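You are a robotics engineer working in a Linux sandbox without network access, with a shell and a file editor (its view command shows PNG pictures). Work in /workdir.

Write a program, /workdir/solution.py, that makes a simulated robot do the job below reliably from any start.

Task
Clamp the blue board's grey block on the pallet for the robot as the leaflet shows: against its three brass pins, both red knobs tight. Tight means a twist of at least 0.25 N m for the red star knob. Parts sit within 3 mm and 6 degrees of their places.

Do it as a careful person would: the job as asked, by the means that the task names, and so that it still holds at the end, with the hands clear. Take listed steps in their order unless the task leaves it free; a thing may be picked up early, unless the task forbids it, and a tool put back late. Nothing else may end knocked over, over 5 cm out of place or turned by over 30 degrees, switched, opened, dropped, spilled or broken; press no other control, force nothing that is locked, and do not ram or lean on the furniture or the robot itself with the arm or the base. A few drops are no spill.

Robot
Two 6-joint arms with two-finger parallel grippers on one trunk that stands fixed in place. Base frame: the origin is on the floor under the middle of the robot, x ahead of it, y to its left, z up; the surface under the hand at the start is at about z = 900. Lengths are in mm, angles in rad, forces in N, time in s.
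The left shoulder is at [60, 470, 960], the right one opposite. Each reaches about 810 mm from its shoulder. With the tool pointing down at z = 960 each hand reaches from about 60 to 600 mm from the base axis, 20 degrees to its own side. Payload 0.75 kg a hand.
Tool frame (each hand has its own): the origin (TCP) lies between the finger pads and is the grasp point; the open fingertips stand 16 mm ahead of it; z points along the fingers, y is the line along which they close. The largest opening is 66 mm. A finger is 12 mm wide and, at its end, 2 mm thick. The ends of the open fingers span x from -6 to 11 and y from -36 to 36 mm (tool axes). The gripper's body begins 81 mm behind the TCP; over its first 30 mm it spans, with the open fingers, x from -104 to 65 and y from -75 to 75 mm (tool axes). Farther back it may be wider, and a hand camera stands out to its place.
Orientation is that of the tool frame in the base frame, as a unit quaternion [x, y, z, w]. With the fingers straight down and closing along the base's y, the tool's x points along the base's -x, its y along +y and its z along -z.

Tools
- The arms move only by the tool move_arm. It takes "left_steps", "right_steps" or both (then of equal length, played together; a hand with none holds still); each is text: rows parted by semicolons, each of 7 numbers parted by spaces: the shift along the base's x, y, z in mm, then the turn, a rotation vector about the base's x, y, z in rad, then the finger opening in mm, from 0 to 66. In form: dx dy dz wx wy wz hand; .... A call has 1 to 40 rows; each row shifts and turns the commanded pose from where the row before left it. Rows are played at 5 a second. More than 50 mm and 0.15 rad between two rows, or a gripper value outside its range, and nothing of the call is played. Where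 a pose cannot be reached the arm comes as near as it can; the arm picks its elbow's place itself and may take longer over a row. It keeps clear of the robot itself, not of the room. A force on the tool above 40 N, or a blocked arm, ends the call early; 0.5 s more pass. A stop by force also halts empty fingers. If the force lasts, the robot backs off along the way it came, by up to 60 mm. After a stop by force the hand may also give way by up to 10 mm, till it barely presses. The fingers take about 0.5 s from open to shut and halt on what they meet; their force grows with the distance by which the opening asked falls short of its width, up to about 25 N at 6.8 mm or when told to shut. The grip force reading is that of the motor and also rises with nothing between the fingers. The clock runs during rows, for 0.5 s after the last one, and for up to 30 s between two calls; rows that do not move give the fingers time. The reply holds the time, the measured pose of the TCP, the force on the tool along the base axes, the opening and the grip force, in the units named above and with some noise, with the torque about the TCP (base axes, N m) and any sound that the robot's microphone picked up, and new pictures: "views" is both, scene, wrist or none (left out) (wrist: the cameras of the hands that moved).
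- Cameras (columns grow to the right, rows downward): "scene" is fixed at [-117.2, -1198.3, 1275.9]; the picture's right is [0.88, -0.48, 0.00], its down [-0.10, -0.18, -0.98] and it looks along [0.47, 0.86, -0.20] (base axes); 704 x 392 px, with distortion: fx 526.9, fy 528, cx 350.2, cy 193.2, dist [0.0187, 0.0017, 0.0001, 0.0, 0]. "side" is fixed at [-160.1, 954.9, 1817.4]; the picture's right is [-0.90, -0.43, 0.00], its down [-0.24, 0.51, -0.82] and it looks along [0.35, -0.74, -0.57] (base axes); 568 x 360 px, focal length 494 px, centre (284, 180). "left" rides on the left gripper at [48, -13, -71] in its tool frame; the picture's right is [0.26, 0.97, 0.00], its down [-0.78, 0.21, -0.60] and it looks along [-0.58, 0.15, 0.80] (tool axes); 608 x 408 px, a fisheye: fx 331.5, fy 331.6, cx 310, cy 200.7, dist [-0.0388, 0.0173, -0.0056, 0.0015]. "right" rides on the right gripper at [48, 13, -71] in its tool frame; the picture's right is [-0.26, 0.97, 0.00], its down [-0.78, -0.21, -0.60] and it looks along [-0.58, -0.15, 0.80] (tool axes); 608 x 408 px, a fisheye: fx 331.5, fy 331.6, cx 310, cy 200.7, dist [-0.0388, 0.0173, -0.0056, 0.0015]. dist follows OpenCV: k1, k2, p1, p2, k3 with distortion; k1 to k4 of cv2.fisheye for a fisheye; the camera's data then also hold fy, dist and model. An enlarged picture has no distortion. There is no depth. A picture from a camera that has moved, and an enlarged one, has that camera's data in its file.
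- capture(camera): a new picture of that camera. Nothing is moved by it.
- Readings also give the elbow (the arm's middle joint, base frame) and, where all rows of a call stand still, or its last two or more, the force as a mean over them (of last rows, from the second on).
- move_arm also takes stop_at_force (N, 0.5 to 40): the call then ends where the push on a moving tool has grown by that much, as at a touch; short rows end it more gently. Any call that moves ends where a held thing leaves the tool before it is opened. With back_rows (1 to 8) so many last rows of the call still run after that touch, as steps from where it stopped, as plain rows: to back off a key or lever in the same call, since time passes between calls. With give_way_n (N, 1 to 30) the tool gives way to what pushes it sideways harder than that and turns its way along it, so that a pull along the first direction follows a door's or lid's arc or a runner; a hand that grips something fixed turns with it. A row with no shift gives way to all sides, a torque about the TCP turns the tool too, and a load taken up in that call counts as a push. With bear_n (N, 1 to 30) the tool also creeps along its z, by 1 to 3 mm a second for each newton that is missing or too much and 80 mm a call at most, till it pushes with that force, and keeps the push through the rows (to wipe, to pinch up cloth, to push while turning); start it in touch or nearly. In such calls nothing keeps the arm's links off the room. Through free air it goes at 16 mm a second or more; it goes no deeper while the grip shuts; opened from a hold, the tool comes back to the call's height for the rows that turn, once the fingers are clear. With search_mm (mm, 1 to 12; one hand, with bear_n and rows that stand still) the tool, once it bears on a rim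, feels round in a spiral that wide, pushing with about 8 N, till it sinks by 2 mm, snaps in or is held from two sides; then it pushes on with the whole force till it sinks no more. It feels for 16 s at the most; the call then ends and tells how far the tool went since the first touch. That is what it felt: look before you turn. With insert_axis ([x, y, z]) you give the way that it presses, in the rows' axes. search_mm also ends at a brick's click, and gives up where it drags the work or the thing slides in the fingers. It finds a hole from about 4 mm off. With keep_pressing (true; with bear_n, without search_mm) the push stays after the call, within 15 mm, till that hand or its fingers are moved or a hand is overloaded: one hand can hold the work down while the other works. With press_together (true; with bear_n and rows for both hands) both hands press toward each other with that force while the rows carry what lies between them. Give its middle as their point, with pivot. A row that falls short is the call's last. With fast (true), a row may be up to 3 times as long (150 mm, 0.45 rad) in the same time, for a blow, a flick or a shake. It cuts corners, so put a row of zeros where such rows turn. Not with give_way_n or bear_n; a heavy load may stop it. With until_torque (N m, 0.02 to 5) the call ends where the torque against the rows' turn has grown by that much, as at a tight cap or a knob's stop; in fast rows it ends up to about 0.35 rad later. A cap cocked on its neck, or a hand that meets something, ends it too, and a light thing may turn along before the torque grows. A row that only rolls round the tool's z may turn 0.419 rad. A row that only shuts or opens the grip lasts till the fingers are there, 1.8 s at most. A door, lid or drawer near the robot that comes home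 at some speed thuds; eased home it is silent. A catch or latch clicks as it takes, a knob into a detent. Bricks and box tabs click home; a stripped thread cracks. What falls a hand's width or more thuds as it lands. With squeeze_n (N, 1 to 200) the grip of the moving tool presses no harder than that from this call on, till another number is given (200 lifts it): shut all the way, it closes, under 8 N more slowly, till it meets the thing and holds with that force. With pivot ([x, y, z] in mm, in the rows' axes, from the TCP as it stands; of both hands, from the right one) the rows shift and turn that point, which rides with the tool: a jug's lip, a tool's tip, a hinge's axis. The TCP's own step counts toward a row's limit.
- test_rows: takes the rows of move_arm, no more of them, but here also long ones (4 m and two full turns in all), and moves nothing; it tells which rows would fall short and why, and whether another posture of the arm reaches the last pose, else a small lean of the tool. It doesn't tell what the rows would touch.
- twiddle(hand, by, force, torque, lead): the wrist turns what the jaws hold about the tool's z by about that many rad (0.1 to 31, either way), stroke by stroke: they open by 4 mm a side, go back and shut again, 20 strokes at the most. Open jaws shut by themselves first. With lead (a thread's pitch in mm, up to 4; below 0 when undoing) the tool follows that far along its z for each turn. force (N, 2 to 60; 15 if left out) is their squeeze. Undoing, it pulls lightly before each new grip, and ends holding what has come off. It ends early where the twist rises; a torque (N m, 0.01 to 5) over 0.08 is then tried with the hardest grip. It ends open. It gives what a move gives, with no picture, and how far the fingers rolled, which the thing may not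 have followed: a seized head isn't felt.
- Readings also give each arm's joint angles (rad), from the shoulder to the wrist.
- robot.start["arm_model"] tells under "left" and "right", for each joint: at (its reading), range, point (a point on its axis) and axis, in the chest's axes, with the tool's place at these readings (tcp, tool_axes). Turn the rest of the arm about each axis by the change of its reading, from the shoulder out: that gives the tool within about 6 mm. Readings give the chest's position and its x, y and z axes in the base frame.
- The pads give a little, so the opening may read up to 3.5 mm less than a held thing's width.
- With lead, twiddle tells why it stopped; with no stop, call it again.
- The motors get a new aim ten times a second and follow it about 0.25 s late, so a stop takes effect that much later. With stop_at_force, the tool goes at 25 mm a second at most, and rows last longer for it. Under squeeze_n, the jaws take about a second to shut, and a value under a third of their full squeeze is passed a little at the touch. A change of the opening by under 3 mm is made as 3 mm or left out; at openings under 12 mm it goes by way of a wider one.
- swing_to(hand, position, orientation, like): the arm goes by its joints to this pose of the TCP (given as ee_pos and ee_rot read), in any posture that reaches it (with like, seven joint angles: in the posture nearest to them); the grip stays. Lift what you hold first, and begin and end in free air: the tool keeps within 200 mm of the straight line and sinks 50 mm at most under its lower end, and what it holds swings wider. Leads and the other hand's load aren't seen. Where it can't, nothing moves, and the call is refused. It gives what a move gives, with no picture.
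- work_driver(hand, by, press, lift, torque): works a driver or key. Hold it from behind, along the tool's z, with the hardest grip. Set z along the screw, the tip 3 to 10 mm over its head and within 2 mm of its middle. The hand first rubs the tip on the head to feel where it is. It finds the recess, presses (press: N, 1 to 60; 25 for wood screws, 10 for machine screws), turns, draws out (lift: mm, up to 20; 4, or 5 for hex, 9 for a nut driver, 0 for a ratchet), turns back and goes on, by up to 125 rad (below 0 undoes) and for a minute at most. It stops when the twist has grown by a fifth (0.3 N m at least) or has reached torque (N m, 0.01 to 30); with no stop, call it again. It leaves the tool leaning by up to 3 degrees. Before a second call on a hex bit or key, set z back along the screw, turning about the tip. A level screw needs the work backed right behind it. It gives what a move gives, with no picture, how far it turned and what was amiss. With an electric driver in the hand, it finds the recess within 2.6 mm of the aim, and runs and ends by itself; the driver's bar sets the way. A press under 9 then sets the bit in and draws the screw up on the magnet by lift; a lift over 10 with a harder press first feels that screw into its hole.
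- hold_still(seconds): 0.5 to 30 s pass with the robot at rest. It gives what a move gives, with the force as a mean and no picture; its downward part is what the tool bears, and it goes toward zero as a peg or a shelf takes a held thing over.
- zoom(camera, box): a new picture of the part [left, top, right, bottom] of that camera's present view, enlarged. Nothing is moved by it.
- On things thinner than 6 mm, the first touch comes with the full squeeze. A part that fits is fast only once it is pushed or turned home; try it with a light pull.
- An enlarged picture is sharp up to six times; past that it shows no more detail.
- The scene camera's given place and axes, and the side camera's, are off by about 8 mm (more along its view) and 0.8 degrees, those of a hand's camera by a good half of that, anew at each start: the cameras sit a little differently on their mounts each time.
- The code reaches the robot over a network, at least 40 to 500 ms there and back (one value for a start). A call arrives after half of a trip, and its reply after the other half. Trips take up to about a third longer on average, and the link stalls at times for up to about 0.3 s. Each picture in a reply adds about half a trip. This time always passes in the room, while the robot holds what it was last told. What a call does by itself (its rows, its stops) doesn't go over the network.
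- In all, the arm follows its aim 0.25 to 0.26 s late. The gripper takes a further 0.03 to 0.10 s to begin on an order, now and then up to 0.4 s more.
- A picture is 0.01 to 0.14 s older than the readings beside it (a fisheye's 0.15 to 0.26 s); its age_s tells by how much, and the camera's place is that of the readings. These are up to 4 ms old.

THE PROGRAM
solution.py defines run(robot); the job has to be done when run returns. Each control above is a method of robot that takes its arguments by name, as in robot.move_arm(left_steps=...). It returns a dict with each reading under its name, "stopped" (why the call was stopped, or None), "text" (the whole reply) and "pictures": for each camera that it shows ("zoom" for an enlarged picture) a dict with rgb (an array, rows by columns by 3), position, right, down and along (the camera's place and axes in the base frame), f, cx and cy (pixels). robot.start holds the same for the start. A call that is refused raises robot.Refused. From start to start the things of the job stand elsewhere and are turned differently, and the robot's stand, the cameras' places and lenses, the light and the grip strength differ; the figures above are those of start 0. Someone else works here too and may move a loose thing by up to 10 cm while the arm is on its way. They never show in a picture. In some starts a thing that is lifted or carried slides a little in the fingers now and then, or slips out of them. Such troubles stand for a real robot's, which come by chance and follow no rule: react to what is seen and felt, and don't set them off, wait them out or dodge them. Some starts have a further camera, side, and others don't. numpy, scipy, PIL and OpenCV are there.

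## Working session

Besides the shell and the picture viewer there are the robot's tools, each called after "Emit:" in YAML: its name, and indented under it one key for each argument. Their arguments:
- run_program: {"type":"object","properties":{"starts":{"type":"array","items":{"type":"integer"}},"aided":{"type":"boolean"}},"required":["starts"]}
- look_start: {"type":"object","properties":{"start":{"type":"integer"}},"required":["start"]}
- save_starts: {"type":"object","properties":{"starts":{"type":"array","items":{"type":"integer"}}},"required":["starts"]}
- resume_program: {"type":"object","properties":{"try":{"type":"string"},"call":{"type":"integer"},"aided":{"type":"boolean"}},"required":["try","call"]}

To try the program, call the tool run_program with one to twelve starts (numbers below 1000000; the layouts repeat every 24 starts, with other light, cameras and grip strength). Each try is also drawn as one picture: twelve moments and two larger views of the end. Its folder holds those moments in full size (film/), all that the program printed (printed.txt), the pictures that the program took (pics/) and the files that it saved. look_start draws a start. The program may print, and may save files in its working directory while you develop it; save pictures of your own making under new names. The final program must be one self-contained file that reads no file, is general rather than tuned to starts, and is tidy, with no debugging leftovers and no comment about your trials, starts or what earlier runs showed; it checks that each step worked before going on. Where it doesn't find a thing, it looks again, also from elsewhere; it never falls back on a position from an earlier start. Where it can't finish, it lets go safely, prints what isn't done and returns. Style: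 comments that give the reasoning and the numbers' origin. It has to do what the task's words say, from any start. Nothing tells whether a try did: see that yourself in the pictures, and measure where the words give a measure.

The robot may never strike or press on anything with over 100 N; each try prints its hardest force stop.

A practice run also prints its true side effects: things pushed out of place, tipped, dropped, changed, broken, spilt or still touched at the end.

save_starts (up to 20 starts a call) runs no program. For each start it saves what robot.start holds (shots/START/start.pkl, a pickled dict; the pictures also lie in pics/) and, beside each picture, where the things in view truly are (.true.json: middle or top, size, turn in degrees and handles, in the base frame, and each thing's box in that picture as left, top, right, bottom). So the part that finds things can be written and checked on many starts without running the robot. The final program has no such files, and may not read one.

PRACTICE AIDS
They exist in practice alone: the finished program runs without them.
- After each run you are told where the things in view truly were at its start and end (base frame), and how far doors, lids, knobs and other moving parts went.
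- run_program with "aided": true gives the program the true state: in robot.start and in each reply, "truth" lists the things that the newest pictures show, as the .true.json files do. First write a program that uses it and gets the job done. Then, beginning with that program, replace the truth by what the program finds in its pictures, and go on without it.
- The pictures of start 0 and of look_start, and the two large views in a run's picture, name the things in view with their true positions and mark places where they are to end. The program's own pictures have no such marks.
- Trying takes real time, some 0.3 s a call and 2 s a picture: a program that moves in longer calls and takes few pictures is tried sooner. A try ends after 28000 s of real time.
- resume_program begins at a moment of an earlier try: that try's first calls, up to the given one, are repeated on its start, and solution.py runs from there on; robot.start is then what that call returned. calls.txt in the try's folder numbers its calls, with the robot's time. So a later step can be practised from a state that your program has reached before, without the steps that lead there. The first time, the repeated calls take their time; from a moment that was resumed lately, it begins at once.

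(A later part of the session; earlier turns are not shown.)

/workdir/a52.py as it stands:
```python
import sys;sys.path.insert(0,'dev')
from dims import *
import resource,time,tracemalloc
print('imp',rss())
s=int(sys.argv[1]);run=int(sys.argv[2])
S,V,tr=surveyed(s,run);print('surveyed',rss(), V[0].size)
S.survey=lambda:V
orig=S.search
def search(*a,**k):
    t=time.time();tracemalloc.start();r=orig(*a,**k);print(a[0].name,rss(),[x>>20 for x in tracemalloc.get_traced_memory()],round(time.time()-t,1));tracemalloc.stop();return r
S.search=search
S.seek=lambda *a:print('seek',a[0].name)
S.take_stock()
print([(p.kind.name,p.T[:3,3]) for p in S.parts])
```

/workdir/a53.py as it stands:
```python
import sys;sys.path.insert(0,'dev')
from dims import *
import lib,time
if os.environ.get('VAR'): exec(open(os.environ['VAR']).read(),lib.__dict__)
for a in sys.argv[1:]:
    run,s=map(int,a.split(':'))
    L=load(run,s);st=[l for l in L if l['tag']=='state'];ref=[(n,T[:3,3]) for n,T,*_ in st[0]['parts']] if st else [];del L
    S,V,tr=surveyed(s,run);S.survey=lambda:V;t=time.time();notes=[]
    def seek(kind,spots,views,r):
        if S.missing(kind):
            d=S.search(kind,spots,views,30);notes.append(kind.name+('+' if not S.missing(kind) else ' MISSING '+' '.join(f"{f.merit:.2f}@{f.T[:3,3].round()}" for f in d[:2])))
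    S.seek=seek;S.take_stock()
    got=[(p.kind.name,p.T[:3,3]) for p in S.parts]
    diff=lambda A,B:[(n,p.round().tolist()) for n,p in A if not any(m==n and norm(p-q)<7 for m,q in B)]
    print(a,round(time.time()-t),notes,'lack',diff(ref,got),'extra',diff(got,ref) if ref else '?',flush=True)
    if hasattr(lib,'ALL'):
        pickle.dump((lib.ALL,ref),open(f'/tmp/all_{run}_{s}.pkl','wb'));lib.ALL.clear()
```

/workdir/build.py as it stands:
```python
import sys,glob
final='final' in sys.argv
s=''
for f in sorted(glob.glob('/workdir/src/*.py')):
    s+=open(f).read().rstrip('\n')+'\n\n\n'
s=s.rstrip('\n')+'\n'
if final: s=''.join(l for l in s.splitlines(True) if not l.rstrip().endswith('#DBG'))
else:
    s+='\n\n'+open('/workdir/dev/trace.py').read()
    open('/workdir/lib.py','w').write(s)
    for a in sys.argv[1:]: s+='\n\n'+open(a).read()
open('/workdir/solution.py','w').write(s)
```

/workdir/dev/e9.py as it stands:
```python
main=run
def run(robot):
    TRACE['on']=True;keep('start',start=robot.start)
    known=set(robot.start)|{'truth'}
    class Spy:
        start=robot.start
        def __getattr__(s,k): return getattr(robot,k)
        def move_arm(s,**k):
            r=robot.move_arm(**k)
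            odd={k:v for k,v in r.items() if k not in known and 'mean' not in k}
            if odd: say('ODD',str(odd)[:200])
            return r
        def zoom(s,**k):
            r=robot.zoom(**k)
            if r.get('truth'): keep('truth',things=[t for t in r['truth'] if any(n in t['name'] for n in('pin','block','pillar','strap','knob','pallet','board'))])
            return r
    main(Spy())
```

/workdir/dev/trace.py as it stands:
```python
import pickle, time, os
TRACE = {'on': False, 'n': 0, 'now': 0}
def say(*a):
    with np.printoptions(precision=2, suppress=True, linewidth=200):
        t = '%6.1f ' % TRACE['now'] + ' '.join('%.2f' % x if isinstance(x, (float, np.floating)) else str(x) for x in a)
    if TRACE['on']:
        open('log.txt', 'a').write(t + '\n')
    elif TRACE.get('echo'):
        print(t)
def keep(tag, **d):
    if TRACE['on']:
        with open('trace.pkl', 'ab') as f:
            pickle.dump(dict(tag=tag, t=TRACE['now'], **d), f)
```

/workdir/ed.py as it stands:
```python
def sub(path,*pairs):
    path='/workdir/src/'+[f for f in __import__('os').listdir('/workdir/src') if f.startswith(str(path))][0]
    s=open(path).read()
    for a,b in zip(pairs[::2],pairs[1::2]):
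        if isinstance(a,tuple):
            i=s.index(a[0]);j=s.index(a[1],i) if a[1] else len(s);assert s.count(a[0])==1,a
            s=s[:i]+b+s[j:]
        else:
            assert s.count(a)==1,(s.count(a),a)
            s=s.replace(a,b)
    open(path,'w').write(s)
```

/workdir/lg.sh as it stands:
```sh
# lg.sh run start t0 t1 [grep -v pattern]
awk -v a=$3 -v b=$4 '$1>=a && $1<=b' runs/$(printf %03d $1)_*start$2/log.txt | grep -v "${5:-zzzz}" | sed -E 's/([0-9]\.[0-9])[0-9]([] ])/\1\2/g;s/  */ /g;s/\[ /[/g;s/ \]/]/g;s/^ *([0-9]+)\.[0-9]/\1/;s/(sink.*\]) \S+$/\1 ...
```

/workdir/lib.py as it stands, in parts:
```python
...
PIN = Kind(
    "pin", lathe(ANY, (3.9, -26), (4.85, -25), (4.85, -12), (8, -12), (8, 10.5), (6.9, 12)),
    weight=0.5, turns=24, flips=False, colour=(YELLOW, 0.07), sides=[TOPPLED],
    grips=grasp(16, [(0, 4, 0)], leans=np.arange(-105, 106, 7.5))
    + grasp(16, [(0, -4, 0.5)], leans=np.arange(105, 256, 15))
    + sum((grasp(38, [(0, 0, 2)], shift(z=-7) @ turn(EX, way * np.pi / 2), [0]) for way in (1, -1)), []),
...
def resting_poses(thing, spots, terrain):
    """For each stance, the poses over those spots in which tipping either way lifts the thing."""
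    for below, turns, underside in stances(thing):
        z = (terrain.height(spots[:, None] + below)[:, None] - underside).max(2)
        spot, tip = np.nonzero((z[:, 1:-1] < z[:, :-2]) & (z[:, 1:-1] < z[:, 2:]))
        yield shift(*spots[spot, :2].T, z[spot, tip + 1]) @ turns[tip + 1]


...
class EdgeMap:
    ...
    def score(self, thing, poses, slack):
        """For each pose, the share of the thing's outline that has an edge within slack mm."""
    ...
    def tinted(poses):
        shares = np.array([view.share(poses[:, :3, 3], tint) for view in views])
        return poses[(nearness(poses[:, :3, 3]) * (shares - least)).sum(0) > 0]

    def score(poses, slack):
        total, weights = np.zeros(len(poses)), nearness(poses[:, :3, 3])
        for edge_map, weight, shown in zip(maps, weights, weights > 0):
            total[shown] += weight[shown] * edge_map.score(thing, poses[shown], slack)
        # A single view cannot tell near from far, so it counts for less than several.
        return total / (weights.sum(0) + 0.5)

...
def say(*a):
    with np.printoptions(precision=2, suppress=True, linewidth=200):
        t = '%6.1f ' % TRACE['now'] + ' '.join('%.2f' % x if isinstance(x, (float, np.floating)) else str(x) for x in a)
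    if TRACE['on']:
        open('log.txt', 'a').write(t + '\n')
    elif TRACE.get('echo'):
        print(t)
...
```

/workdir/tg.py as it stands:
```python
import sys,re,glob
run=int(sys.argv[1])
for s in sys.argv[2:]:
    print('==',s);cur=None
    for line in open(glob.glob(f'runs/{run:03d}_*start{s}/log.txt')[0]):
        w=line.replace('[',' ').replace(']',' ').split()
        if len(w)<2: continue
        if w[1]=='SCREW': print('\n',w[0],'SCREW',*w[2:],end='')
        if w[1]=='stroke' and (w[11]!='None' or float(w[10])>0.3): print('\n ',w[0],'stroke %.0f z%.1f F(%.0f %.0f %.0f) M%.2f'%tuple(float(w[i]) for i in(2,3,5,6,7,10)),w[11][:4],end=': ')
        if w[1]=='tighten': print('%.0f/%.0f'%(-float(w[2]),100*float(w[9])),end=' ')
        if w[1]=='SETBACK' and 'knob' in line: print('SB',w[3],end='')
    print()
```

```bash
cd /workdir; export OMP_NUM_THREADS=1 OPENBLAS_NUM_THREADS=1; cat > e.py <<'E'
from ed import sub
sub(37,'''    batches = [tinted(batch) if tint.any() else batch for batch in resting_poses(thing, spots, terrain)]
    batches.append(np.reshape(seats, (-1, 4, 4)))
    poses, scores = np.vstack(batches), np.concatenate([score(batch, 6) for batch in batches])
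''','''    def likely(poses):
        scores = score(poses, 6)
        best = np.argsort(scores)[-1500:]
        return poses[best], scores[best]

    batches = [likely(tinted(poses) if tint.any() else poses) for poses in resting_poses(thing, spots, terrain)]
    poses, scores = map(np.concatenate, zip(*batches, likely(np.reshape(seats, (-1, 4, 4)))))
''')
sub(50,'''            return fit.merit > 0.38 and fit.seen''','''            # The pallet's stripe has about the width and the tint of a pin.
            on_stripe = kind is PIN and (np.abs(fit.T[:2, 3] - (-55, 0)) < (10, 125)).all()
            return fit.merit > 0.38 + 0.07 * on_stripe and fit.seen''')
sub(40,'''"""Aim the joints at these angles, one set a row, then rest some rows; tell whether all were played."""''','''"""Aim the joints at these angles, one set a row, then rest; tell whether all rows were played."""''')
E
python3 e.py; cat >> dev/e9.py <<'E'
    import resource;say('PEAK MB',resource.getrusage(resource.RUSAGE_SELF).ru_maxrss//1024,'cpu',time.process_time())
E
sed -i "s/and 'mean' not in k}/and 'mean' not in k and 'allow a turn' not in k and 'torque grew' not in str(v)}/" dev/e9.py
python3 build.py dev/e9.py; awk 'length>110 && !/#DBG/' src/*.py; python3 a52.py 55 26;  (python3 a53.py 16:3 16:9 23:10 23:27 23:4 23:8 24:12 24:13 24:14 24:15 24:16 > o1.txt 2>&1 &  python3 a53.py 25:18 25:19 25:20 25:21 25:22 26:47 26:48 26:49 26:50 26:51 26:53 26:54 26:56 26:57 26:58 > o2.txt 2>&1; wait); cat o1.txt o2.txt
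```

```text
    batches = [likely(tinted(poses) if tint.any() else poses) for poses in resting_poses(thing, spots, terrain)]
imp (79, 79)
surveyed (147, 146) [608 608]
knob (234, 182) [0, 75] 6.4
strap (234, 211) [0, 81] 6.9
block (234, 207) [0, 75] 5.7
handle (244, 194) [0, 75] 3.7
tin (244, 194) [0, 75] 3.3
knob (244, 194) [0, 0] 0.0
seek knob
strap (244, 194) [0, 0] 0.0
seek strap
pillar (261, 203) [0, 87] 5.3
seek pillar
block (261, 203) [0, 0] 0.0
seek block
pin (261, 203) [0, 87] 6.4
seek pin
[('knob', array([  -6.31, -360.9 ,   18.02])), ('knob', array([  -6.54, -440.78,   18.49])), ('strap', array([-131.63, -413.03,    8.95])), ('strap', array([ -71.45, -413.76,    8.63])), ('block', array([ -69.3 , -256.36,   27.15])), ('handle', array([  74.72, -326.91,  -10.52])), ('tin', array([ 131.31, -440.77,   -0.14])), ('pillar', array([  -9.64, -270.62,   27.53])), ('pillar', array([ -11.73, -142.25,    1.52])), ('pin', array([-184.18, -249.71,    1.24])), ('pin', array([-183.97, -298.42,    1.62])), ('pin', array([-168.27, -160.51,    0.84]))]
16:3 35 ['pillar MISSING 0.23@[ 93. 201. -15.]'] lack [('pillar', [68.0, -251.0, -14.0])] extra []
16:9 84 ['knob MISSING 0.35@[   0. -369.   19.] 0.34@[   0. -369.   18.]', 'strap+'] lack [('knob', [0.0, -369.0, 19.0])] extra []
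23:10 35 ['pin MISSING 0.38@[-59.  -7.   9.] 0.37@[-58. -15.   8.]'] lack [('pin', [-207.0, -209.0, -17.0])] extra []
23:27 39 ['pillar MISSING 0.25@[  69. -250.   -7.] 0.25@[  96. -281.  -12.]'] lack [('pillar', [68.0, -251.0, -13.0])] extra []
23:4 29 [] lack [] extra []
23:8 25 [] lack [] extra []
24:12 27 [] lack [] extra []
24:13 24 [] lack [] extra []
24:14 29 [] lack [] extra []
24:15 31 [] lack [] extra []
24:16 26 [] lack [] extra []
25:18 25 [] lack [] extra []
25:19 24 [] lack [] extra []
25:20 25 [] lack [] extra []
25:21 27 [] lack [] extra []
25:22 24 [] lack [] extra []
26:47 25 [] lack [] extra []
26:48 27 [] lack [] extra []
26:49 27 [] lack [] extra []
26:50 26 [] lack [] extra []
26:51 25 [] lack [] extra []
26:53 27 [] lack [] extra []
26:54 28 [] lack [] extra []
26:56 34 [] lack [] extra []
26:57 23 [] lack [] extra []
26:58 37 ['pin MISSING 0.36@[-206. -209.  -17.] 0.28@[-61.  20.  10.]'] lack [('pin', [-207.0, -210.0, -17.0])] extra []
```

```bash
cd /workdir; cat > e.py <<'E'
from ed import sub
sub(37,'''    batches = [likely(tinted(poses) if tint.any() else poses) for poses in resting_poses(thing, spots, terrain)]
''','''    batches = [likely(tinted(some) if tint.any() else some) for some in resting_poses(thing, spots, terrain)]
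''')
E
python3 e.py; python3 build.py dev/e9.py; cp -r src src_v27
```

```text
(no output)
```

Emit:
run_program:
  starts: [59,60,63,75,76,79,81,82]

```text
start 59: the program ran to its end; ended at 1580 s after 912 calls; force stops 0; side effects: none; picture: runs/027_start59/film.png
truly, at the start (base frame, mm): brass stop pin middle [286.0, -109.0, 919.0], turned -173.0 degrees; brass stop pin middle [330.0, -185.0, 925.0], turned -90.0 degrees; brass stop pin middle [330.0, -235.0, 925.0], turned -90.0 degrees; small grey block middle [390.0, -185.0, 952.0], turned -90.0 degrees; heel pillar middle [477.0, -72.0, 926.0], turned 160.0 degrees; black clamp strap middle [328.0, -345.0, 933.0], turned -90.0 degrees; heel pillar middle [504.0, -373.0, 943.0], turned 177.0 degrees; black clamp strap middle [388.0, -345.0, 933.0], turned -90.0 degrees; red star knob middle [453.0, -290.0, 935.0], turned -90.0 degrees; red star knob middle [453.0, -370.0, 935.0], turned -90.0 degrees; clamp kit board middle [390.0, -260.0, 913.0], turned -90.0 degrees; red T-handle vice wrench middle [599.0, -251.0, 912.0], turned -85.0 degrees; blue shop rag middle [622.0, 368.0, 901.0], its own corners [[506.0, 477.0, 901.0], [512.0, 259.0, 901.0], [732.0, 264.0, 901.0], [726.0, 481.0, 901.0]], 100% lying open; swarf tin middle [590.0, -370.0, 925.0], turned -90.0 degrees; steel pallet middle [460.0, 70.0, 955.0], turned -90.0 degrees
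truly, at the end (base frame, mm): brass stop pin middle [485.0, 91.0, 929.0], turned -149.0 degrees; brass stop pin middle [460.0, 114.0, 929.0], turned -119.0 degrees; brass stop pin middle [485.0, 47.0, 929.0], turned 46.0 degrees; small grey block middle [460.0, 70.0, 956.0], turned -90.0 degrees; heel pillar middle [459.0, -32.0, 956.0], turned 172.0 degrees; black clamp strap middle [459.0, 1.0, 994.0], turned -90.0 degrees; heel pillar middle [460.0, 171.0, 956.0], turned -157.0 degrees; black clamp strap middle [459.0, 137.0, 994.0], turned 90.0 degrees; red star knob middle [460.0, 135.0, 1015.0], turned 26.0 degrees; red star knob middle [459.0, 3.0, 1015.0], turned -117.0 degrees; clamp kit board middle [390.0, -260.0, 913.0], turned -90.0 degrees; paint brush middle [580.0, -560.0, 908.0], turned -82.0 degrees; swarf tin middle [590.0, -370.0, 925.0], turned -90.0 degrees; blue shop rag middle [622.0, 368.0, 901.0], its own corners [[506.0, 477.0, 901.0], [512.0, 259.0, 901.0], [732.0, 264.0, 901.0], [726.0, 481.0, 901.0]], 100% lying open; red T-handle vice wrench middle [599.0, -251.0, 912.0], turned -85.0 degrees
truly, parts that move: red plate lock lever turns from 0 (shut) to 60 (open) degrees: 0 at the start, 0 to 0 on the way, 0 at the end; front vice jaw slides from -12 (shut) to 22 (open) mm: 0 at the start, 0 to 0 on the way, 0 at the end
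The block is clamped.

start 60: the program ran to its end; ended at 1294 s after 698 calls; force stops 0; side effects: none; picture: runs/027_start60/film.png
truly, at the start (base frame, mm): brass stop pin middle [284.0, 52.0, 919.0], turned -78.0 degrees; brass stop pin middle [330.0, -54.0, 925.0], turned -89.0 degrees; brass stop pin middle [332.0, -104.0, 925.0], turned -89.0 degrees; small grey block middle [390.0, -53.0, 952.0], turned -89.0 degrees; heel pillar middle [437.0, 65.0, 923.0], turned 177.0 degrees; black clamp strap middle [333.0, -214.0, 933.0], turned -89.0 degrees; heel pillar middle [368.0, 51.0, 943.0], turned -50.0 degrees; black clamp strap middle [393.0, -213.0, 933.0], turned -89.0 degrees; red star knob middle [456.0, -156.0, 935.0], turned -89.0 degrees; red star knob middle [458.0, -236.0, 935.0], turned -89.0 degrees; clamp kit board middle [392.0, -128.0, 913.0], turned -89.0 degrees; steel pallet middle [460.0, 220.0, 955.0], turned -90.0 degrees; red T-handle vice wrench middle [599.0, -101.0, 912.0], turned -85.0 degrees; swarf tin middle [590.0, -220.0, 925.0], turned -90.0 degrees; pallet leaflet middle [664.0, 187.0, 1033.0], turned -92.0 degrees
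truly, at the end (base frame, mm): brass stop pin middle [485.0, 242.0, 929.0], turned -95.0 degrees; brass stop pin middle [486.0, 198.0, 929.0], turned -173.0 degrees; brass stop pin middle [460.0, 265.0, 929.0], turned 12.0 degrees; small grey block middle [460.0, 221.0, 956.0], turned -89.0 degrees; heel pillar middle [460.0, 322.0, 956.0], turned 19.0 degrees; black clamp strap middle [460.0, 288.0, 994.0], turned 91.0 degrees; heel pillar middle [460.0, 118.0, 956.0], turned -68.0 degrees; black clamp strap middle [460.0, 151.0, 994.0], turned -90.0 degrees; red star knob middle [460.0, 286.0, 1015.0], turned -38.0 degrees; red star knob middle [460.0, 154.0, 1015.0], turned -98.0 degrees; steel pallet middle [460.0, 220.0, 955.0], turned -90.0 degrees; paint brush middle [580.0, -410.0, 908.0], turned -82.0 degrees; blue shop rag middle [622.0, 518.0, 901.0], its own corners [[506.0, 627.0, 901.0], [512.0, 409.0, 901.0], [732.0, 414.0, 901.0], [726.0, 631.0, 901.0]], 100% lying open; clamp kit board middle [392.0, -127.0, 913.0], turned -89.0 degrees
Setback: a strap is not where it was.
The block is clamped.

start 63: the program ran to its end; ended at 1438 s after 856 calls; force stops 0; side effects: none; picture: runs/027_start63/film.png
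truly, at the start (base frame, mm): brass stop pin middle [384.0, -92.0, 919.0], turned 32.0 degrees; brass stop pin middle [328.0, -144.0, 919.0], turned -150.0 degrees; brass stop pin middle [380.0, -235.0, 925.0], turned -90.0 degrees; small grey block middle [440.0, -185.0, 952.0], turned -90.0 degrees; heel pillar middle [500.0, -140.0, 952.0], turned -90.0 degrees; black clamp strap middle [378.0, -345.0, 933.0], turned -90.0 degrees; heel pillar middle [523.0, -91.0, 943.0], turned 113.0 degrees; black clamp strap middle [438.0, -345.0, 933.0], turned -90.0 degrees; red star knob middle [503.0, -290.0, 935.0], turned -90.0 degrees; red star knob middle [503.0, -370.0, 935.0], turned -90.0 degrees; clamp kit board middle [440.0, -260.0, 913.0], turned -90.0 degrees; steel pallet middle [510.0, 70.0, 955.0], turned -90.0 degrees; red T-handle vice wrench middle [649.0, -251.0, 912.0], turned -85.0 degrees; swarf tin middle [640.0, -370.0, 925.0], turned -90.0 degrees
truly, at the end (base frame, mm): brass stop pin middle [511.0, 115.0, 929.0], turned 18.0 degrees; brass stop pin middle [537.0, 92.0, 929.0], turned -136.0 degrees; brass stop pin middle [537.0, 48.0, 929.0], turned -89.0 degrees; small grey block middle [512.0, 71.0, 956.0], turned -90.0 degrees; heel pillar middle [511.0, 172.0, 956.0], turned -51.0 degrees; black clamp strap middle [510.0, 139.0, 994.0], turned 90.0 degrees; heel pillar middle [512.0, -32.0, 956.0], turned 97.0 degrees; black clamp strap middle [511.0, 2.0, 994.0], turned -90.0 degrees; red star knob middle [511.0, 136.0, 1015.0], turned -83.0 degrees; red star knob middle [512.0, 4.0, 1015.0], turned -54.0 degrees; clamp kit board middle [440.0, -260.0, 913.0], turned -90.0 degrees; paint brush middle [630.0, -560.0, 908.0], turned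 -82.0 degrees; swarf tin middle [640.0, -370.0, 925.0], turned -90.0 degrees
truly, parts that move: front vice jaw slides from -12 (shut) to 22 (open) mm: 0 at the start, 0 to 0 on the way, 0 at the end; red plate lock lever turns from 0 (shut) to 60 (open) degrees: 0 at the start, 0 to 0 on the way, 0 at the end
The block is clamped.

start 75: the program ran to its end; ended at 1523 s after 745 calls; force stops 0; side effects: none; picture: runs/027_start75/film.png
truly, at the start (base frame, mm): brass stop pin middle [330.0, -85.0, 925.0], turned -90.0 degrees; brass stop pin middle [275.0, -139.0, 919.0], turned -179.0 degrees; brass stop pin middle [330.0, -185.0, 925.0], turned -90.0 degrees; small grey block middle [390.0, -135.0, 952.0], turned -90.0 degrees; heel pillar middle [381.0, -17.0, 911.0], turned 179.0 degrees; black clamp strap middle [328.0, -295.0, 933.0], turned -90.0 degrees; heel pillar middle [528.0, -132.0, 911.0], turned 91.0 degrees; black clamp strap middle [388.0, -295.0, 933.0], turned -90.0 degrees; red star knob middle [453.0, -240.0, 935.0], turned -90.0 degrees; red star knob middle [453.0, -320.0, 935.0], turned -90.0 degrees; clamp kit board middle [390.0, -210.0, 913.0], turned -90.0 degrees; steel pallet middle [460.0, 120.0, 955.0], turned -90.0 degrees; red T-handle vice wrench middle [599.0, -201.0, 912.0], turned -85.0 degrees; swarf tin middle [590.0, -320.0, 925.0], turned -90.0 degrees; pallet leaflet middle [703.0, 82.0, 1033.0], turned -91.0 degrees
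truly, at the end (base frame, mm): brass stop pin middle [486.0, 98.0, 929.0], turned -124.0 degrees; brass stop pin middle [486.0, 142.0, 929.0], turned -72.0 degrees; brass stop pin middle [460.0, 164.0, 929.0], turned -123.0 degrees; small grey block middle [461.0, 120.0, 956.0], turned -90.0 degrees; heel pillar middle [460.0, 222.0, 956.0], turned -63.0 degrees; black clamp strap middle [459.0, 52.0, 994.0], turned -87.0 degrees; heel pillar middle [460.0, 18.0, 956.0], turned 61.0 degrees; black clamp strap middle [460.0, 188.0, 994.0], turned 90.0 degrees; red star knob middle [460.0, 186.0, 1015.0], turned -126.0 degrees; red star knob middle [460.0, 54.0, 1015.0], turned 102.0 degrees; clamp kit board middle [390.0, -210.0, 913.0], turned -90.0 degrees; paint brush middle [580.0, -510.0, 908.0], turned -82.0 degrees; swarf tin middle [590.0, -320.0, 925.0], turned -90.0 degrees; blue shop rag middle [622.0, 418.0, 901.0], its own corners [[506.0, 527.0, 901.0], [512.0, 309.0, 901.0], [732.0, 314.0, 901.0], [726.0, 532.0, 901.0]], 100% lying open; swarf curl middle [610.0, -323.0, 909.0], turned -81.0 degrees
truly, parts that move: red plate lock lever turns from 0 (shut) to 60 (open) degrees: 0 at the start, 0 to 0 on the way, 0 at the end
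The block is clamped.

start 76: the program ran to its end; ended at 1428 s after 710 calls; force stops 0; side effects: none; picture: runs/027_start76/film.png
truly, at the start (base frame, mm): brass stop pin middle [330.0, 15.0, 925.0], turned -90.0 degrees; brass stop pin middle [330.0, -35.0, 925.0], turned -90.0 degrees; brass stop pin middle [278.0, -102.0, 919.0], turned -116.0 degrees; small grey block middle [390.0, -35.0, 952.0], turned -90.0 degrees; heel pillar middle [501.0, 58.0, 943.0], turned 94.0 degrees; black clamp strap middle [328.0, -195.0, 933.0], turned -90.0 degrees; heel pillar middle [489.0, -279.0, 943.0], turned 83.0 degrees; black clamp strap middle [388.0, -195.0, 933.0], turned -90.0 degrees; red star knob middle [453.0, -140.0, 935.0], turned -90.0 degrees; red star knob middle [453.0, -220.0, 935.0], turned -90.0 degrees; clamp kit board middle [390.0, -110.0, 913.0], turned -90.0 degrees; steel pallet middle [460.0, 220.0, 955.0], turned -90.0 degrees; red T-handle vice wrench middle [599.0, -101.0, 912.0], turned -85.0 degrees; swarf tin middle [590.0, -220.0, 925.0], turned -90.0 degrees
truly, at the end (base frame, mm): brass stop pin middle [485.0, 242.0, 929.0], turned 17.0 degrees; brass stop pin middle [485.0, 198.0, 929.0], turned -143.0 degrees; brass stop pin middle [460.0, 265.0, 929.0], turned -171.0 degrees; small grey block middle [460.0, 221.0, 956.0], turned -89.0 degrees; heel pillar middle [460.0, 322.0, 956.0], turned -148.0 degrees; black clamp strap middle [460.0, 289.0, 994.0], turned 90.0 degrees; heel pillar middle [460.0, 118.0, 956.0], turned 73.0 degrees; black clamp strap middle [459.0, 152.0, 994.0], turned -89.0 degrees; red star knob middle [460.0, 154.0, 1015.0], turned -22.0 degrees; red star knob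 middle [460.0, 286.0, 1015.0], turned -156.0 degrees; paint brush middle [580.0, -410.0, 908.0], turned -82.0 degrees; steel pallet middle [460.0, 220.0, 955.0], turned -90.0 degrees; blue shop rag middle [622.0, 518.0, 901.0], its own corners [[506.0, 627.0, 901.0], [512.0, 409.0, 901.0], [732.0, 414.0, 901.0], [726.0, 632.0, 901.0]], 100% lying open
truly, parts that move: red plate lock lever turns from 0 (shut) to 60 (open) degrees: 0 at the start, 0 to 0 on the way, 0 at the end; front vice jaw slides from -12 (shut) to 22 (open) mm: 0 at the start, 0 to 0 on the way, 0 at the end
Setback: the right arm was stopped: stopped in row 11 (right hand): the held thing left the tool; the commanded pose is now the measured one.
Setback: a strap is not in the fingers.
The block is clamped.

start 79: the program ran to its end; ended at 1123 s after 639 calls; force stops 0; side effects: none; picture: runs/027_start79/film.png
truly, at the start (base frame, mm): brass stop pin middle [341.0, 110.0, 919.0], turned -73.0 degrees; brass stop pin middle [325.0, 21.0, 919.0], turned -12.0 degrees; brass stop pin middle [326.0, -28.0, 919.0], turned -14.0 degrees; small grey block middle [440.0, 15.0, 952.0], turned -90.0 degrees; heel pillar middle [498.0, 128.0, 926.0], turned 117.0 degrees; black clamp strap middle [378.0, -145.0, 933.0], turned -90.0 degrees; heel pillar middle [500.0, 0.0, 952.0], turned -90.0 degrees; black clamp strap middle [438.0, -145.0, 933.0], turned -90.0 degrees; red star knob middle [503.0, -90.0, 935.0], turned -90.0 degrees; red star knob middle [503.0, -170.0, 935.0], turned -90.0 degrees; clamp kit board middle [440.0, -60.0, 913.0], turned -90.0 degrees; steel pallet middle [510.0, 270.0, 955.0], turned -90.0 degrees; red T-handle vice wrench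 middle [649.0, -51.0, 912.0], turned -85.0 degrees; swarf tin middle [640.0, -170.0, 925.0], turned -90.0 degrees
truly, at the end (base frame, mm): brass stop pin middle [536.0, 292.0, 929.0], turned -30.0 degrees; brass stop pin middle [536.0, 248.0, 929.0], turned 4.0 degrees; brass stop pin middle [511.0, 315.0, 929.0], turned 102.0 degrees; small grey block middle [510.0, 270.0, 956.0], turned -90.0 degrees; heel pillar middle [510.0, 168.0, 956.0], turned 65.0 degrees; black clamp strap middle [510.0, 202.0, 994.0], turned -89.0 degrees; heel pillar middle [512.0, 372.0, 956.0], turned -174.0 degrees; black clamp strap middle [511.0, 338.0, 994.0], turned 90.0 degrees; red star knob middle [511.0, 336.0, 1015.0], turned -49.0 degrees; red star knob middle [510.0, 204.0, 1015.0], turned -23.0 degrees; steel pallet middle [511.0, 270.0, 955.0], turned -90.0 degrees; paint brush middle [630.0, -360.0, 908.0], turned -82.0 degrees
truly, parts that move: red plate lock lever turns from 0 (shut) to 60 (open) degrees: 0 at the start, 0 to 0 on the way, 0 at the end; front vice jaw slides from -12 (shut) to 22 (open) mm: 0 at the start, 0 to 0 on the way, 0 at the end
The block is clamped.

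start 81: the program ran to its end; ended at 1855 s after 1207 calls; force stops 0; side effects: none; picture: runs/027_start81/film.png
truly, at the start (base frame, mm): brass stop pin middle [386.0, -55.0, 919.0], turned 115.0 degrees; brass stop pin middle [442.0, -245.0, 925.0], turned -91.0 degrees; brass stop pin middle [382.0, -301.0, 919.0], turned 51.0 degrees; small grey block middle [502.0, -246.0, 952.0], turned -91.0 degrees; heel pillar middle [428.0, -126.0, 911.0], turned 179.0 degrees; black clamp strap middle [438.0, -405.0, 933.0], turned -91.0 degrees; heel pillar middle [562.0, -261.0, 952.0], turned -91.0 degrees; black clamp strap middle [498.0, -405.0, 933.0], turned -91.0 degrees; red star knob middle [564.0, -351.0, 935.0], turned -91.0 degrees; red star knob middle [563.0, -431.0, 935.0], turned -91.0 degrees
truly, at the end (base frame, mm): brass stop pin middle [587.0, 43.0, 929.0], turned 67.0 degrees; brass stop pin middle [587.0, 0.0, 929.0], turned 45.0 degrees; brass stop pin middle [561.0, 66.0, 929.0], turned 147.0 degrees; small grey block middle [561.0, 22.0, 956.0], turned 91.0 degrees; heel pillar middle [560.0, 123.0, 956.0], turned 95.0 degrees; black clamp strap middle [562.0, -47.0, 994.0], turned -89.0 degrees; heel pillar middle [563.0, -81.0, 956.0], turned -48.0 degrees; black clamp strap middle [560.0, 89.0, 994.0], turned 91.0 degrees; red star knob middle [563.0, -45.0, 1015.0], turned 48.0 degrees; red star knob middle [561.0, 87.0, 1015.0], turned -24.0 degrees; clamp kit board middle [501.0, -321.0, 913.0], turned -91.0 degrees
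truly, parts that move: front vice jaw slides from -12 (shut) to 22 (open) mm: 0 at the start, 0 to 0 on the way, 0 at the end; red plate lock lever turns from 0 (shut) to 60 (open) degrees: 0 at the start, 0 to 0 on the way, 0 at the end
The block is clamped.

start 82: the program ran to its end; ended at 1538 s after 734 calls; force stops 0; side effects: none; picture: runs/027_start82/film.png
truly, at the start (base frame, mm): brass stop pin middle [310.0, 60.0, 908.0], turned -90.0 degrees; brass stop pin middle [329.0, 30.0, 919.0], turned -69.0 degrees; brass stop pin middle [387.0, -40.0, 925.0], turned -90.0 degrees; small grey block middle [447.0, 9.0, 952.0], turned -90.0 degrees; heel pillar middle [329.0, -114.0, 943.0], turned 115.0 degrees; black clamp strap middle [385.0, -150.0, 933.0], turned -90.0 degrees; heel pillar middle [485.0, 124.0, 925.0], turned 173.0 degrees; black clamp strap middle [445.0, -151.0, 933.0], turned -90.0 degrees; red star knob middle [510.0, -96.0, 935.0], turned -90.0 degrees; red star knob middle [510.0, -176.0, 935.0], turned -90.0 degrees; steel pallet middle [510.0, 270.0, 955.0], turned -90.0 degrees; clamp kit board middle [447.0, -66.0, 913.0], turned -90.0 degrees; red T-handle vice wrench middle [649.0, -51.0, 912.0], turned -85.0 degrees
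truly, at the end (base frame, mm): brass stop pin middle [510.0, 315.0, 929.0], turned -80.0 degrees; brass stop pin middle [536.0, 292.0, 929.0], turned 5.0 degrees; brass stop pin middle [535.0, 248.0, 929.0], turned -153.0 degrees; small grey block middle [510.0, 271.0, 956.0], turned -91.0 degrees; heel pillar middle [511.0, 372.0, 956.0], turned 50.0 degrees; black clamp strap middle [509.0, 203.0, 994.0], turned -90.0 degrees; heel pillar middle [509.0, 168.0, 956.0], turned 114.0 degrees; black clamp strap middle [510.0, 338.0, 994.0], turned 90.0 degrees; red star knob middle [511.0, 336.0, 1015.0], turned -35.0 degrees; red star knob middle [510.0, 204.0, 1015.0], turned -39.0 degrees; steel pallet middle [510.0, 270.0, 955.0], turned -90.0 degrees; paint brush middle [630.0, -360.0, 908.0], turned -82.0 degrees
truly, parts that move: front vice jaw slides from -12 (shut) to 22 (open) mm: 0 at the start, 0 to 0 on the way, 0 at the end; red plate lock lever turns from 0 (shut) to 60 (open) degrees: 0 at the start, 0 to 0 on the way, 0 at the end
Setback: a block is not where it was.
The block is clamped.
```

```bash
cd /workdir; grep -h PEAK runs/027_*/log.txt; grep -E "ODD|STOPPED" runs/027_*/log.txt | grep -v "torque grew" | cut -c1-260; python3 tg.py 27 59 60 63 75 76 79 81 82 | grep -v "^$"; grep -c PECK runs/027_*/log.txt; ls *.png | head -30
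```

```text
1579.7 PEAK MB 503 cpu 212.05
1293.9 PEAK MB 490 cpu 163.55
1437.6 PEAK MB 429 cpu 171.69
1522.7 PEAK MB 430 cpu 168.27
1428.0 PEAK MB 475 cpu 155.56
1123.2 PEAK MB 432 cpu 122.47
1855.2 PEAK MB 429 cpu 182.61
1537.5 PEAK MB 507 cpu 171.40
runs/027_start76/log.txt: 597.5 ODD {'stopped in row 11 (right hand)': 'the held thing left the tool; the commanded pose is now the measured one'}
runs/027_start76/log.txt: 601.7 STOPPED right stopped in row 11 (right hand): the held thing left the tool; the commanded pose is now the measured one 
runs/027_start81/log.txt:1321.6 STOPPED right it fell short t: 1321.6
== 59
 920.4 SCREW left 15.00 400.00 240.00
  1162.1 stroke -136 z98.3 F(5 -2 8) M-0.29 stop: 0/40 2/55 4/60 6/58 
 1227.7 SCREW right 52.50 465.00 355.00
  1521.0 stroke -90 z97.3 F(-4 -9 -0) M0.64 None: 
  1529.7 stroke -1 z97.2 F(-1 1 -2) M-0.60 stop: 1/55 4/59 6/68 8/73 
== 60
 732.7 SCREW left 0.00 495.00 175.00
  916.4 stroke -251 z99.0 F(1 1 4) M-0.21 stop: -0/20 1/50 2/52 5/58 7/68 9/70 
 1024.4 SCREW left 15.00 410.00 235.00
  1241.5 stroke -154 z100.5 F(3 -0 7) M-0.31 stop: -0/23 1/35 4/41 6/49 8/51 10/57 12/60 15/63 17/64 
== 63
 717.9 SCREW left 37.50 390.00 255.00
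  963.9 stroke -10 z98.5 F(0 3 -3) M-0.32 stop: 1/31 3/44 5/47 7/53 10/53 12/53 14/62 17/68 
 1030.4 SCREW right 60.00 450.00 360.00
  1368.5 stroke -87 z97.7 F(2 4 4) M-0.38 stop: 
  1382.7 stroke -1 z97.4 F(-4 -0 0) M-0.43 stop: 1/36 4/45 6/51 9/62 11/60 
== 75
 856.8 SCREW left 0.00 485.00 165.00
  1060.3 stroke -294 z98.6 F(1 -0 0) M-0.21 stop: -0/22 1/37 
  1078.5 stroke -5 z97.7 F(2 -1 2) M-0.48 stop: -0/-6 -0/27 1/57 3/59 5/63 7/73 
 1158.8 SCREW left 37.50 375.00 255.00
  1458.2 stroke -101 z98.5 F(-8 4 0) M0.36 None: 
  1471.5 stroke -18 z98.1 F(0 2 -1) M-0.16 stop: 1/58 2/82 4/79 
== 76
 826.9 SCREW left 0.00 495.00 175.00
  1023.5 stroke -252 z99.0 F(0 0 -1) M-0.20 stop: 0/10 0/49 2/58 4/61 6/64 
 1131.0 SCREW left 22.50 410.00 235.00
  1379.0 stroke -150 z98.5 F(3 -1 7) M-0.27 stop: 0/44 2/62 3/72 
== 79
 559.3 SCREW left 0.00 505.00 185.00
  737.6 stroke -274 z99.2 F(4 -1 2) M-0.18 stop: -0/15 0/46 3/50 5/61 7/65 
 844.2 SCREW left 15.00 410.00 250.00
  1077.5 stroke -130 z98.4 F(-4 2 -4) M-0.06 stop: 0/35 1/48 4/58 6/64 8/70 
== 81
 927.4 SCREW left 52.50 370.00 275.00
  1248.5 stroke -91 z98.0 F(-6 2 0) M0.41 None: 
  1259.3 stroke -2 z97.7 F(0 3 -0) M-0.40 stop: 1/33 4/45 6/47 9/56 11/56 14/69 16/72 
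 1325.9 SCREW right 52.50 440.00 360.00
  1798.3 stroke -14 z97.7 F(3 2 -1) M-0.34 stop: 2/37 5/38 7/41 9/43 12/64 14/73 
== 82
 905.4 SCREW left 0.00 505.00 185.00
  1108.7 stroke -257 z99.1 F(0 0 0) M-0.25 stop: -0/15 1/37 3/47 5/54 7/62 9/66 
 1231.7 SCREW left 30.00 410.00 250.00
  1485.5 stroke -118 z98.5 F(3 2 5) M-0.41 stop: 0/41 2/47 4/48 6/65 9/68 
runs/027_start59/log.txt:0
runs/027_start60/log.txt:0
runs/027_start63/log.txt:0
runs/027_start75/log.txt:0
runs/027_start76/log.txt:0
runs/027_start79/log.txt:0
runs/027_start81/log.txt:4
runs/027_start82/log.txt:1
m.png
m2.png
```

View /workdir/runs/027_start76/film.png

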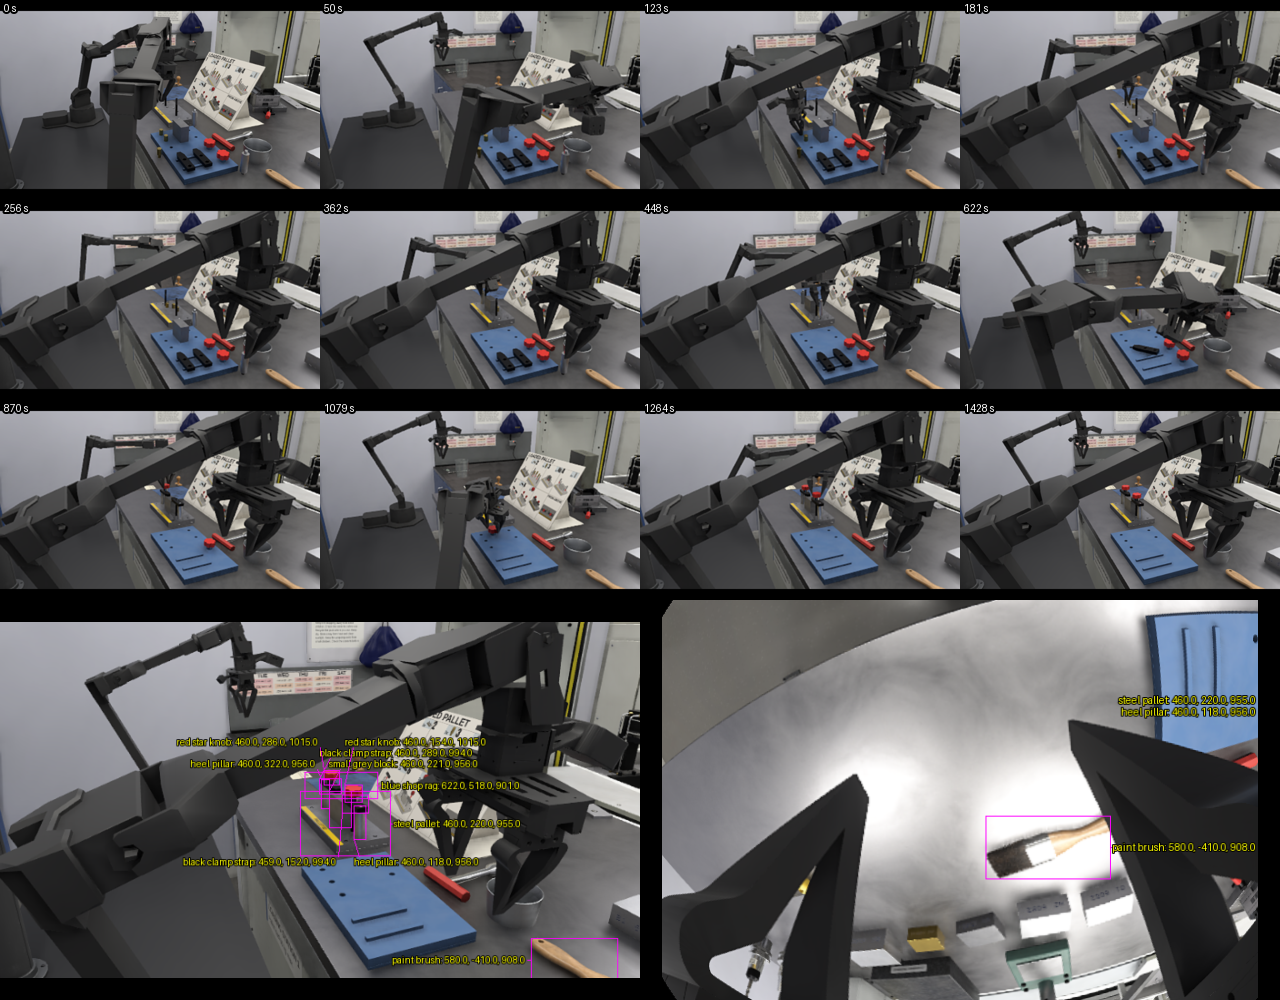

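```bash
cd /workdir; grep -n -A12 "STOPPED right it fell" runs/027_start81/log.txt | cut -c1-200; ./lg.sh 27 81 1300 1326 | cut -c1-150| tail -22; grep -E "PECK|MOVE" runs/027_start81/log.txt runs/027_start82/log.txt | cut -c18-140
```

```text
720:1321.6 STOPPED right it fell short t: 1321.6
721-left_ee_pos: [289.1, 468.5, 1170.9]
722-left_ee_rot: [0.006, 1.0, -0.007, 0.015]
723-left_force: [0.7, 0.2, -0.1]
724-left_ft_torque: [-0.02, -0.02, 0.04]
725-left_gripper_width: 65.7
726-left_grasp_force: 0.0
727-left_joint angles: [-0.007, -0.379, 0.0, 1.576, 0.016, 1.918, -0.014]
728-left_elbow: [4.1, 470.0, 1261.0]
729-right_ee_pos: [557.4, -43.5, 1039.5]
730-right_ee_rot: [-0.135, 0.906, 0.056, 0.397]
731-right_force: [-3
732-1321.6       pull 0.21 -11.36 [ -3.2   0.5 -12.1]
1303 load 140 knob 85 0.5 [0.0 -0.0 0.1 -0.1 0.0 0.0]
1305 s 14.8 [1.2 -1.1 3.0 -0.4 0.6 -0.2] -2.9 [6.8 5.2 0.8]
1306 s 2.0 [-1.5 0.7 -4.9 -0.6 0.6 0.5] 0.0 [4.9 3.4 2.6]
1307 s -3.1 [-1.9 0.2 -3.5 -0.7 0.6 0.5] -0.1 [-5.4 -3.5 -2.9]
1308 s -2.2 [-1.1 0.8 0.2 -0.5 0.6 0.2] -1.3 [-1.5 -1. -2.1]
1308 s 0.1 [-0.8 0.6 0.6 -0.5 0.6 0.2] -1.6 [-1.2 -0.2 -2.1]
1309 s 0.4 [-0.0 0.2 1.3 -0.3 0.4 0.2] -1.3 [3. 1.8 0.2]
1310 s 3.0 [0.8 0.7 6.1 -0.3 0.0 0.2] -2.2 [5.9 4.7 1.]
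1311 s 3.0 [0.2 1.1 2.9 -0.0 0.3 0.3] -0.6 [4. 4.1 1.7]
1312 s 3.0 [-0.9 1.1 -0.5 -0.0 0.6 0.2] 2.3 [1.2 -0.5 2.6]
1313 eased [-1.1 1.0 -0.4 -0.0 0.6 0.2] -2.3 [0.2 0.1 -2.3]
1313 put knob [-1.1 1.0 -0.4 -0.0 0.6 0.2]
1320 pull -0.1 -4.4 [-2.3 0.2 -5.]
1321 STOPPED right it fell short t: 1321.6
1321 pull 0.2 -11.3 [-3.2 0.5 -12.1]
1325 refit [141] knob 30 0.5 [2.0 0.9 -0.3 -0.1 0.1 -0.8]
1325 SCREW right 52.5 440.0 360.00
log.txt:  86.0 MOVE pin left 52.32 28.00 [-174.  -75.    4.] [25. 22. 12.]
log.txt: 183.2 MOVE pin right 52.09 28.00 [-118. -265.    8.] [ 25. -22.  12.]
log.txt: 238.1       PECK [0.28 0.36 8.83]
log.txt: 273.3 MOVE pin right 59.92 28.00 [-178. -321.    2.] [ 0. 44. 12.]
log.txt: 312.7       PECK [-1.93 -1.02 14.82]
log.txt: 342.3 MOVE block right 30.17 46.00 [ -58. -265.   28.] [-115.   44.   12.]
log.txt: 388.3 MOVE block left 22.23 46.00 [-114.   44.   12.] [ 0.  0. 32.]
log.txt: 445.6 MOVE block left 74.84 46.00 [-1. -1. 31.] [ 0.  0. 32.]
log.txt: 494.9 MOVE block left 75.31 46.00 [ 0. -5. 33.] [ 0.  0. 32.]
log.txt: 564.9 MOVE pillar left 51.93 34.00 [-133. -146.  -13.] [  0. 102.  32.]
log.txt: 621.0 MOVE pillar right 30.14 34.00 [   2. -280.   28.] [   0. -102.   32.]
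log.txt: 665.5 MOVE strap right 0.74 38.00 [ -62. -423.    9.] [-109. -123.  -18.]
log.txt: 706.6 MOVE strap left 52.45 38.00 [-110. -123.  -19.] [ 0. 66. 70.]
log.txt: 755.1 MOVE strap right 59.57 38.00 [-122. -422.    9.] [  0. -66.  70.]
log.txt: 798.2       PECK [-0.19  0.6  22.55]
log.txt: 812.2       PECK [ 0.54  1.39 21.42]
log.txt: 836.3 MOVE knob right 6.72 51.00 [   3. -451.   18.] [-110.  -96.   -2.]
log.txt: 875.8 MOVE knob left 45.09 51.00 [-110.  -97.   -3.] [ 0. 66. 98.]
log.txt:1278.5 MOVE knob right 44.62 51.00 [   4. -371.   18.] [  0. -66.  98.]
log.txt:  83.3 MOVE pin left 0.92 28.00 [-182. -239.    1.] [25. 22. 12.]
log.txt: 170.3 MOVE pin left 22.38 28.00 [-123. -310.    8.] [ 25. -22.  12.]
log.txt: 220.2 MOVE pin left 1.38 28.00 [-207. -208.  -18.] [-114.   64.  -16.]
log.txt: 266.1 MOVE pin left 1.23 28.00 [-115.   64.  -19.] [-112. -123.  -16.]
log.txt: 306.0 MOVE pin left 22.82 28.00 [-112. -123.  -17.] [ 0. 44. 12.]
log.txt: 347.7       PECK [-0.84 -1.99  6.82]
log.txt: 383.4 MOVE block left 37.35 46.00 [ -63. -260.   27.] [ 0.  0. 32.]
log.txt: 443.8 MOVE block left 67.62 46.00 [  -5. -288.   28.] [ 0.  0. 32.]
log.txt: 514.4 MOVE pillar left 37.30 34.00 [-182. -384.   18.] [  0. 102.  32.]
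log.txt: 580.7 MOVE pillar left 10.07 34.00 [ -25. -146.    0.] [   0. -102.   32.]
log.txt: 634.5 MOVE strap right 23.21 38.00 [ -66. -419.    9.] [-116. -238.    2.]
log.txt: 687.8 MOVE strap left 15.10 38.00 [-117. -237.    1.] [ 0. 66. 70.]
log.txt: 744.0 MOVE strap right 7.94 38.00 [-126. -419.    8.] [-127. -291.    2.]
log.txt: 787.1 MOVE strap left 29.87 38.00 [-127. -291.    1.] [  0. -66.  70.]
log.txt: 842.8 MOVE knob left 52.63 51.00 [  -1. -366.   18.] [ 0. 66. 98.]
log.txt:1127.5 MOVE knob right 7.21 51.00 [  -2. -446.   17.] [-130. -296.   18.]
log.txt:1174.4 MOVE knob left 22.54 51.00 [-129. -297.   18.] [  0. -66.  98.]
```

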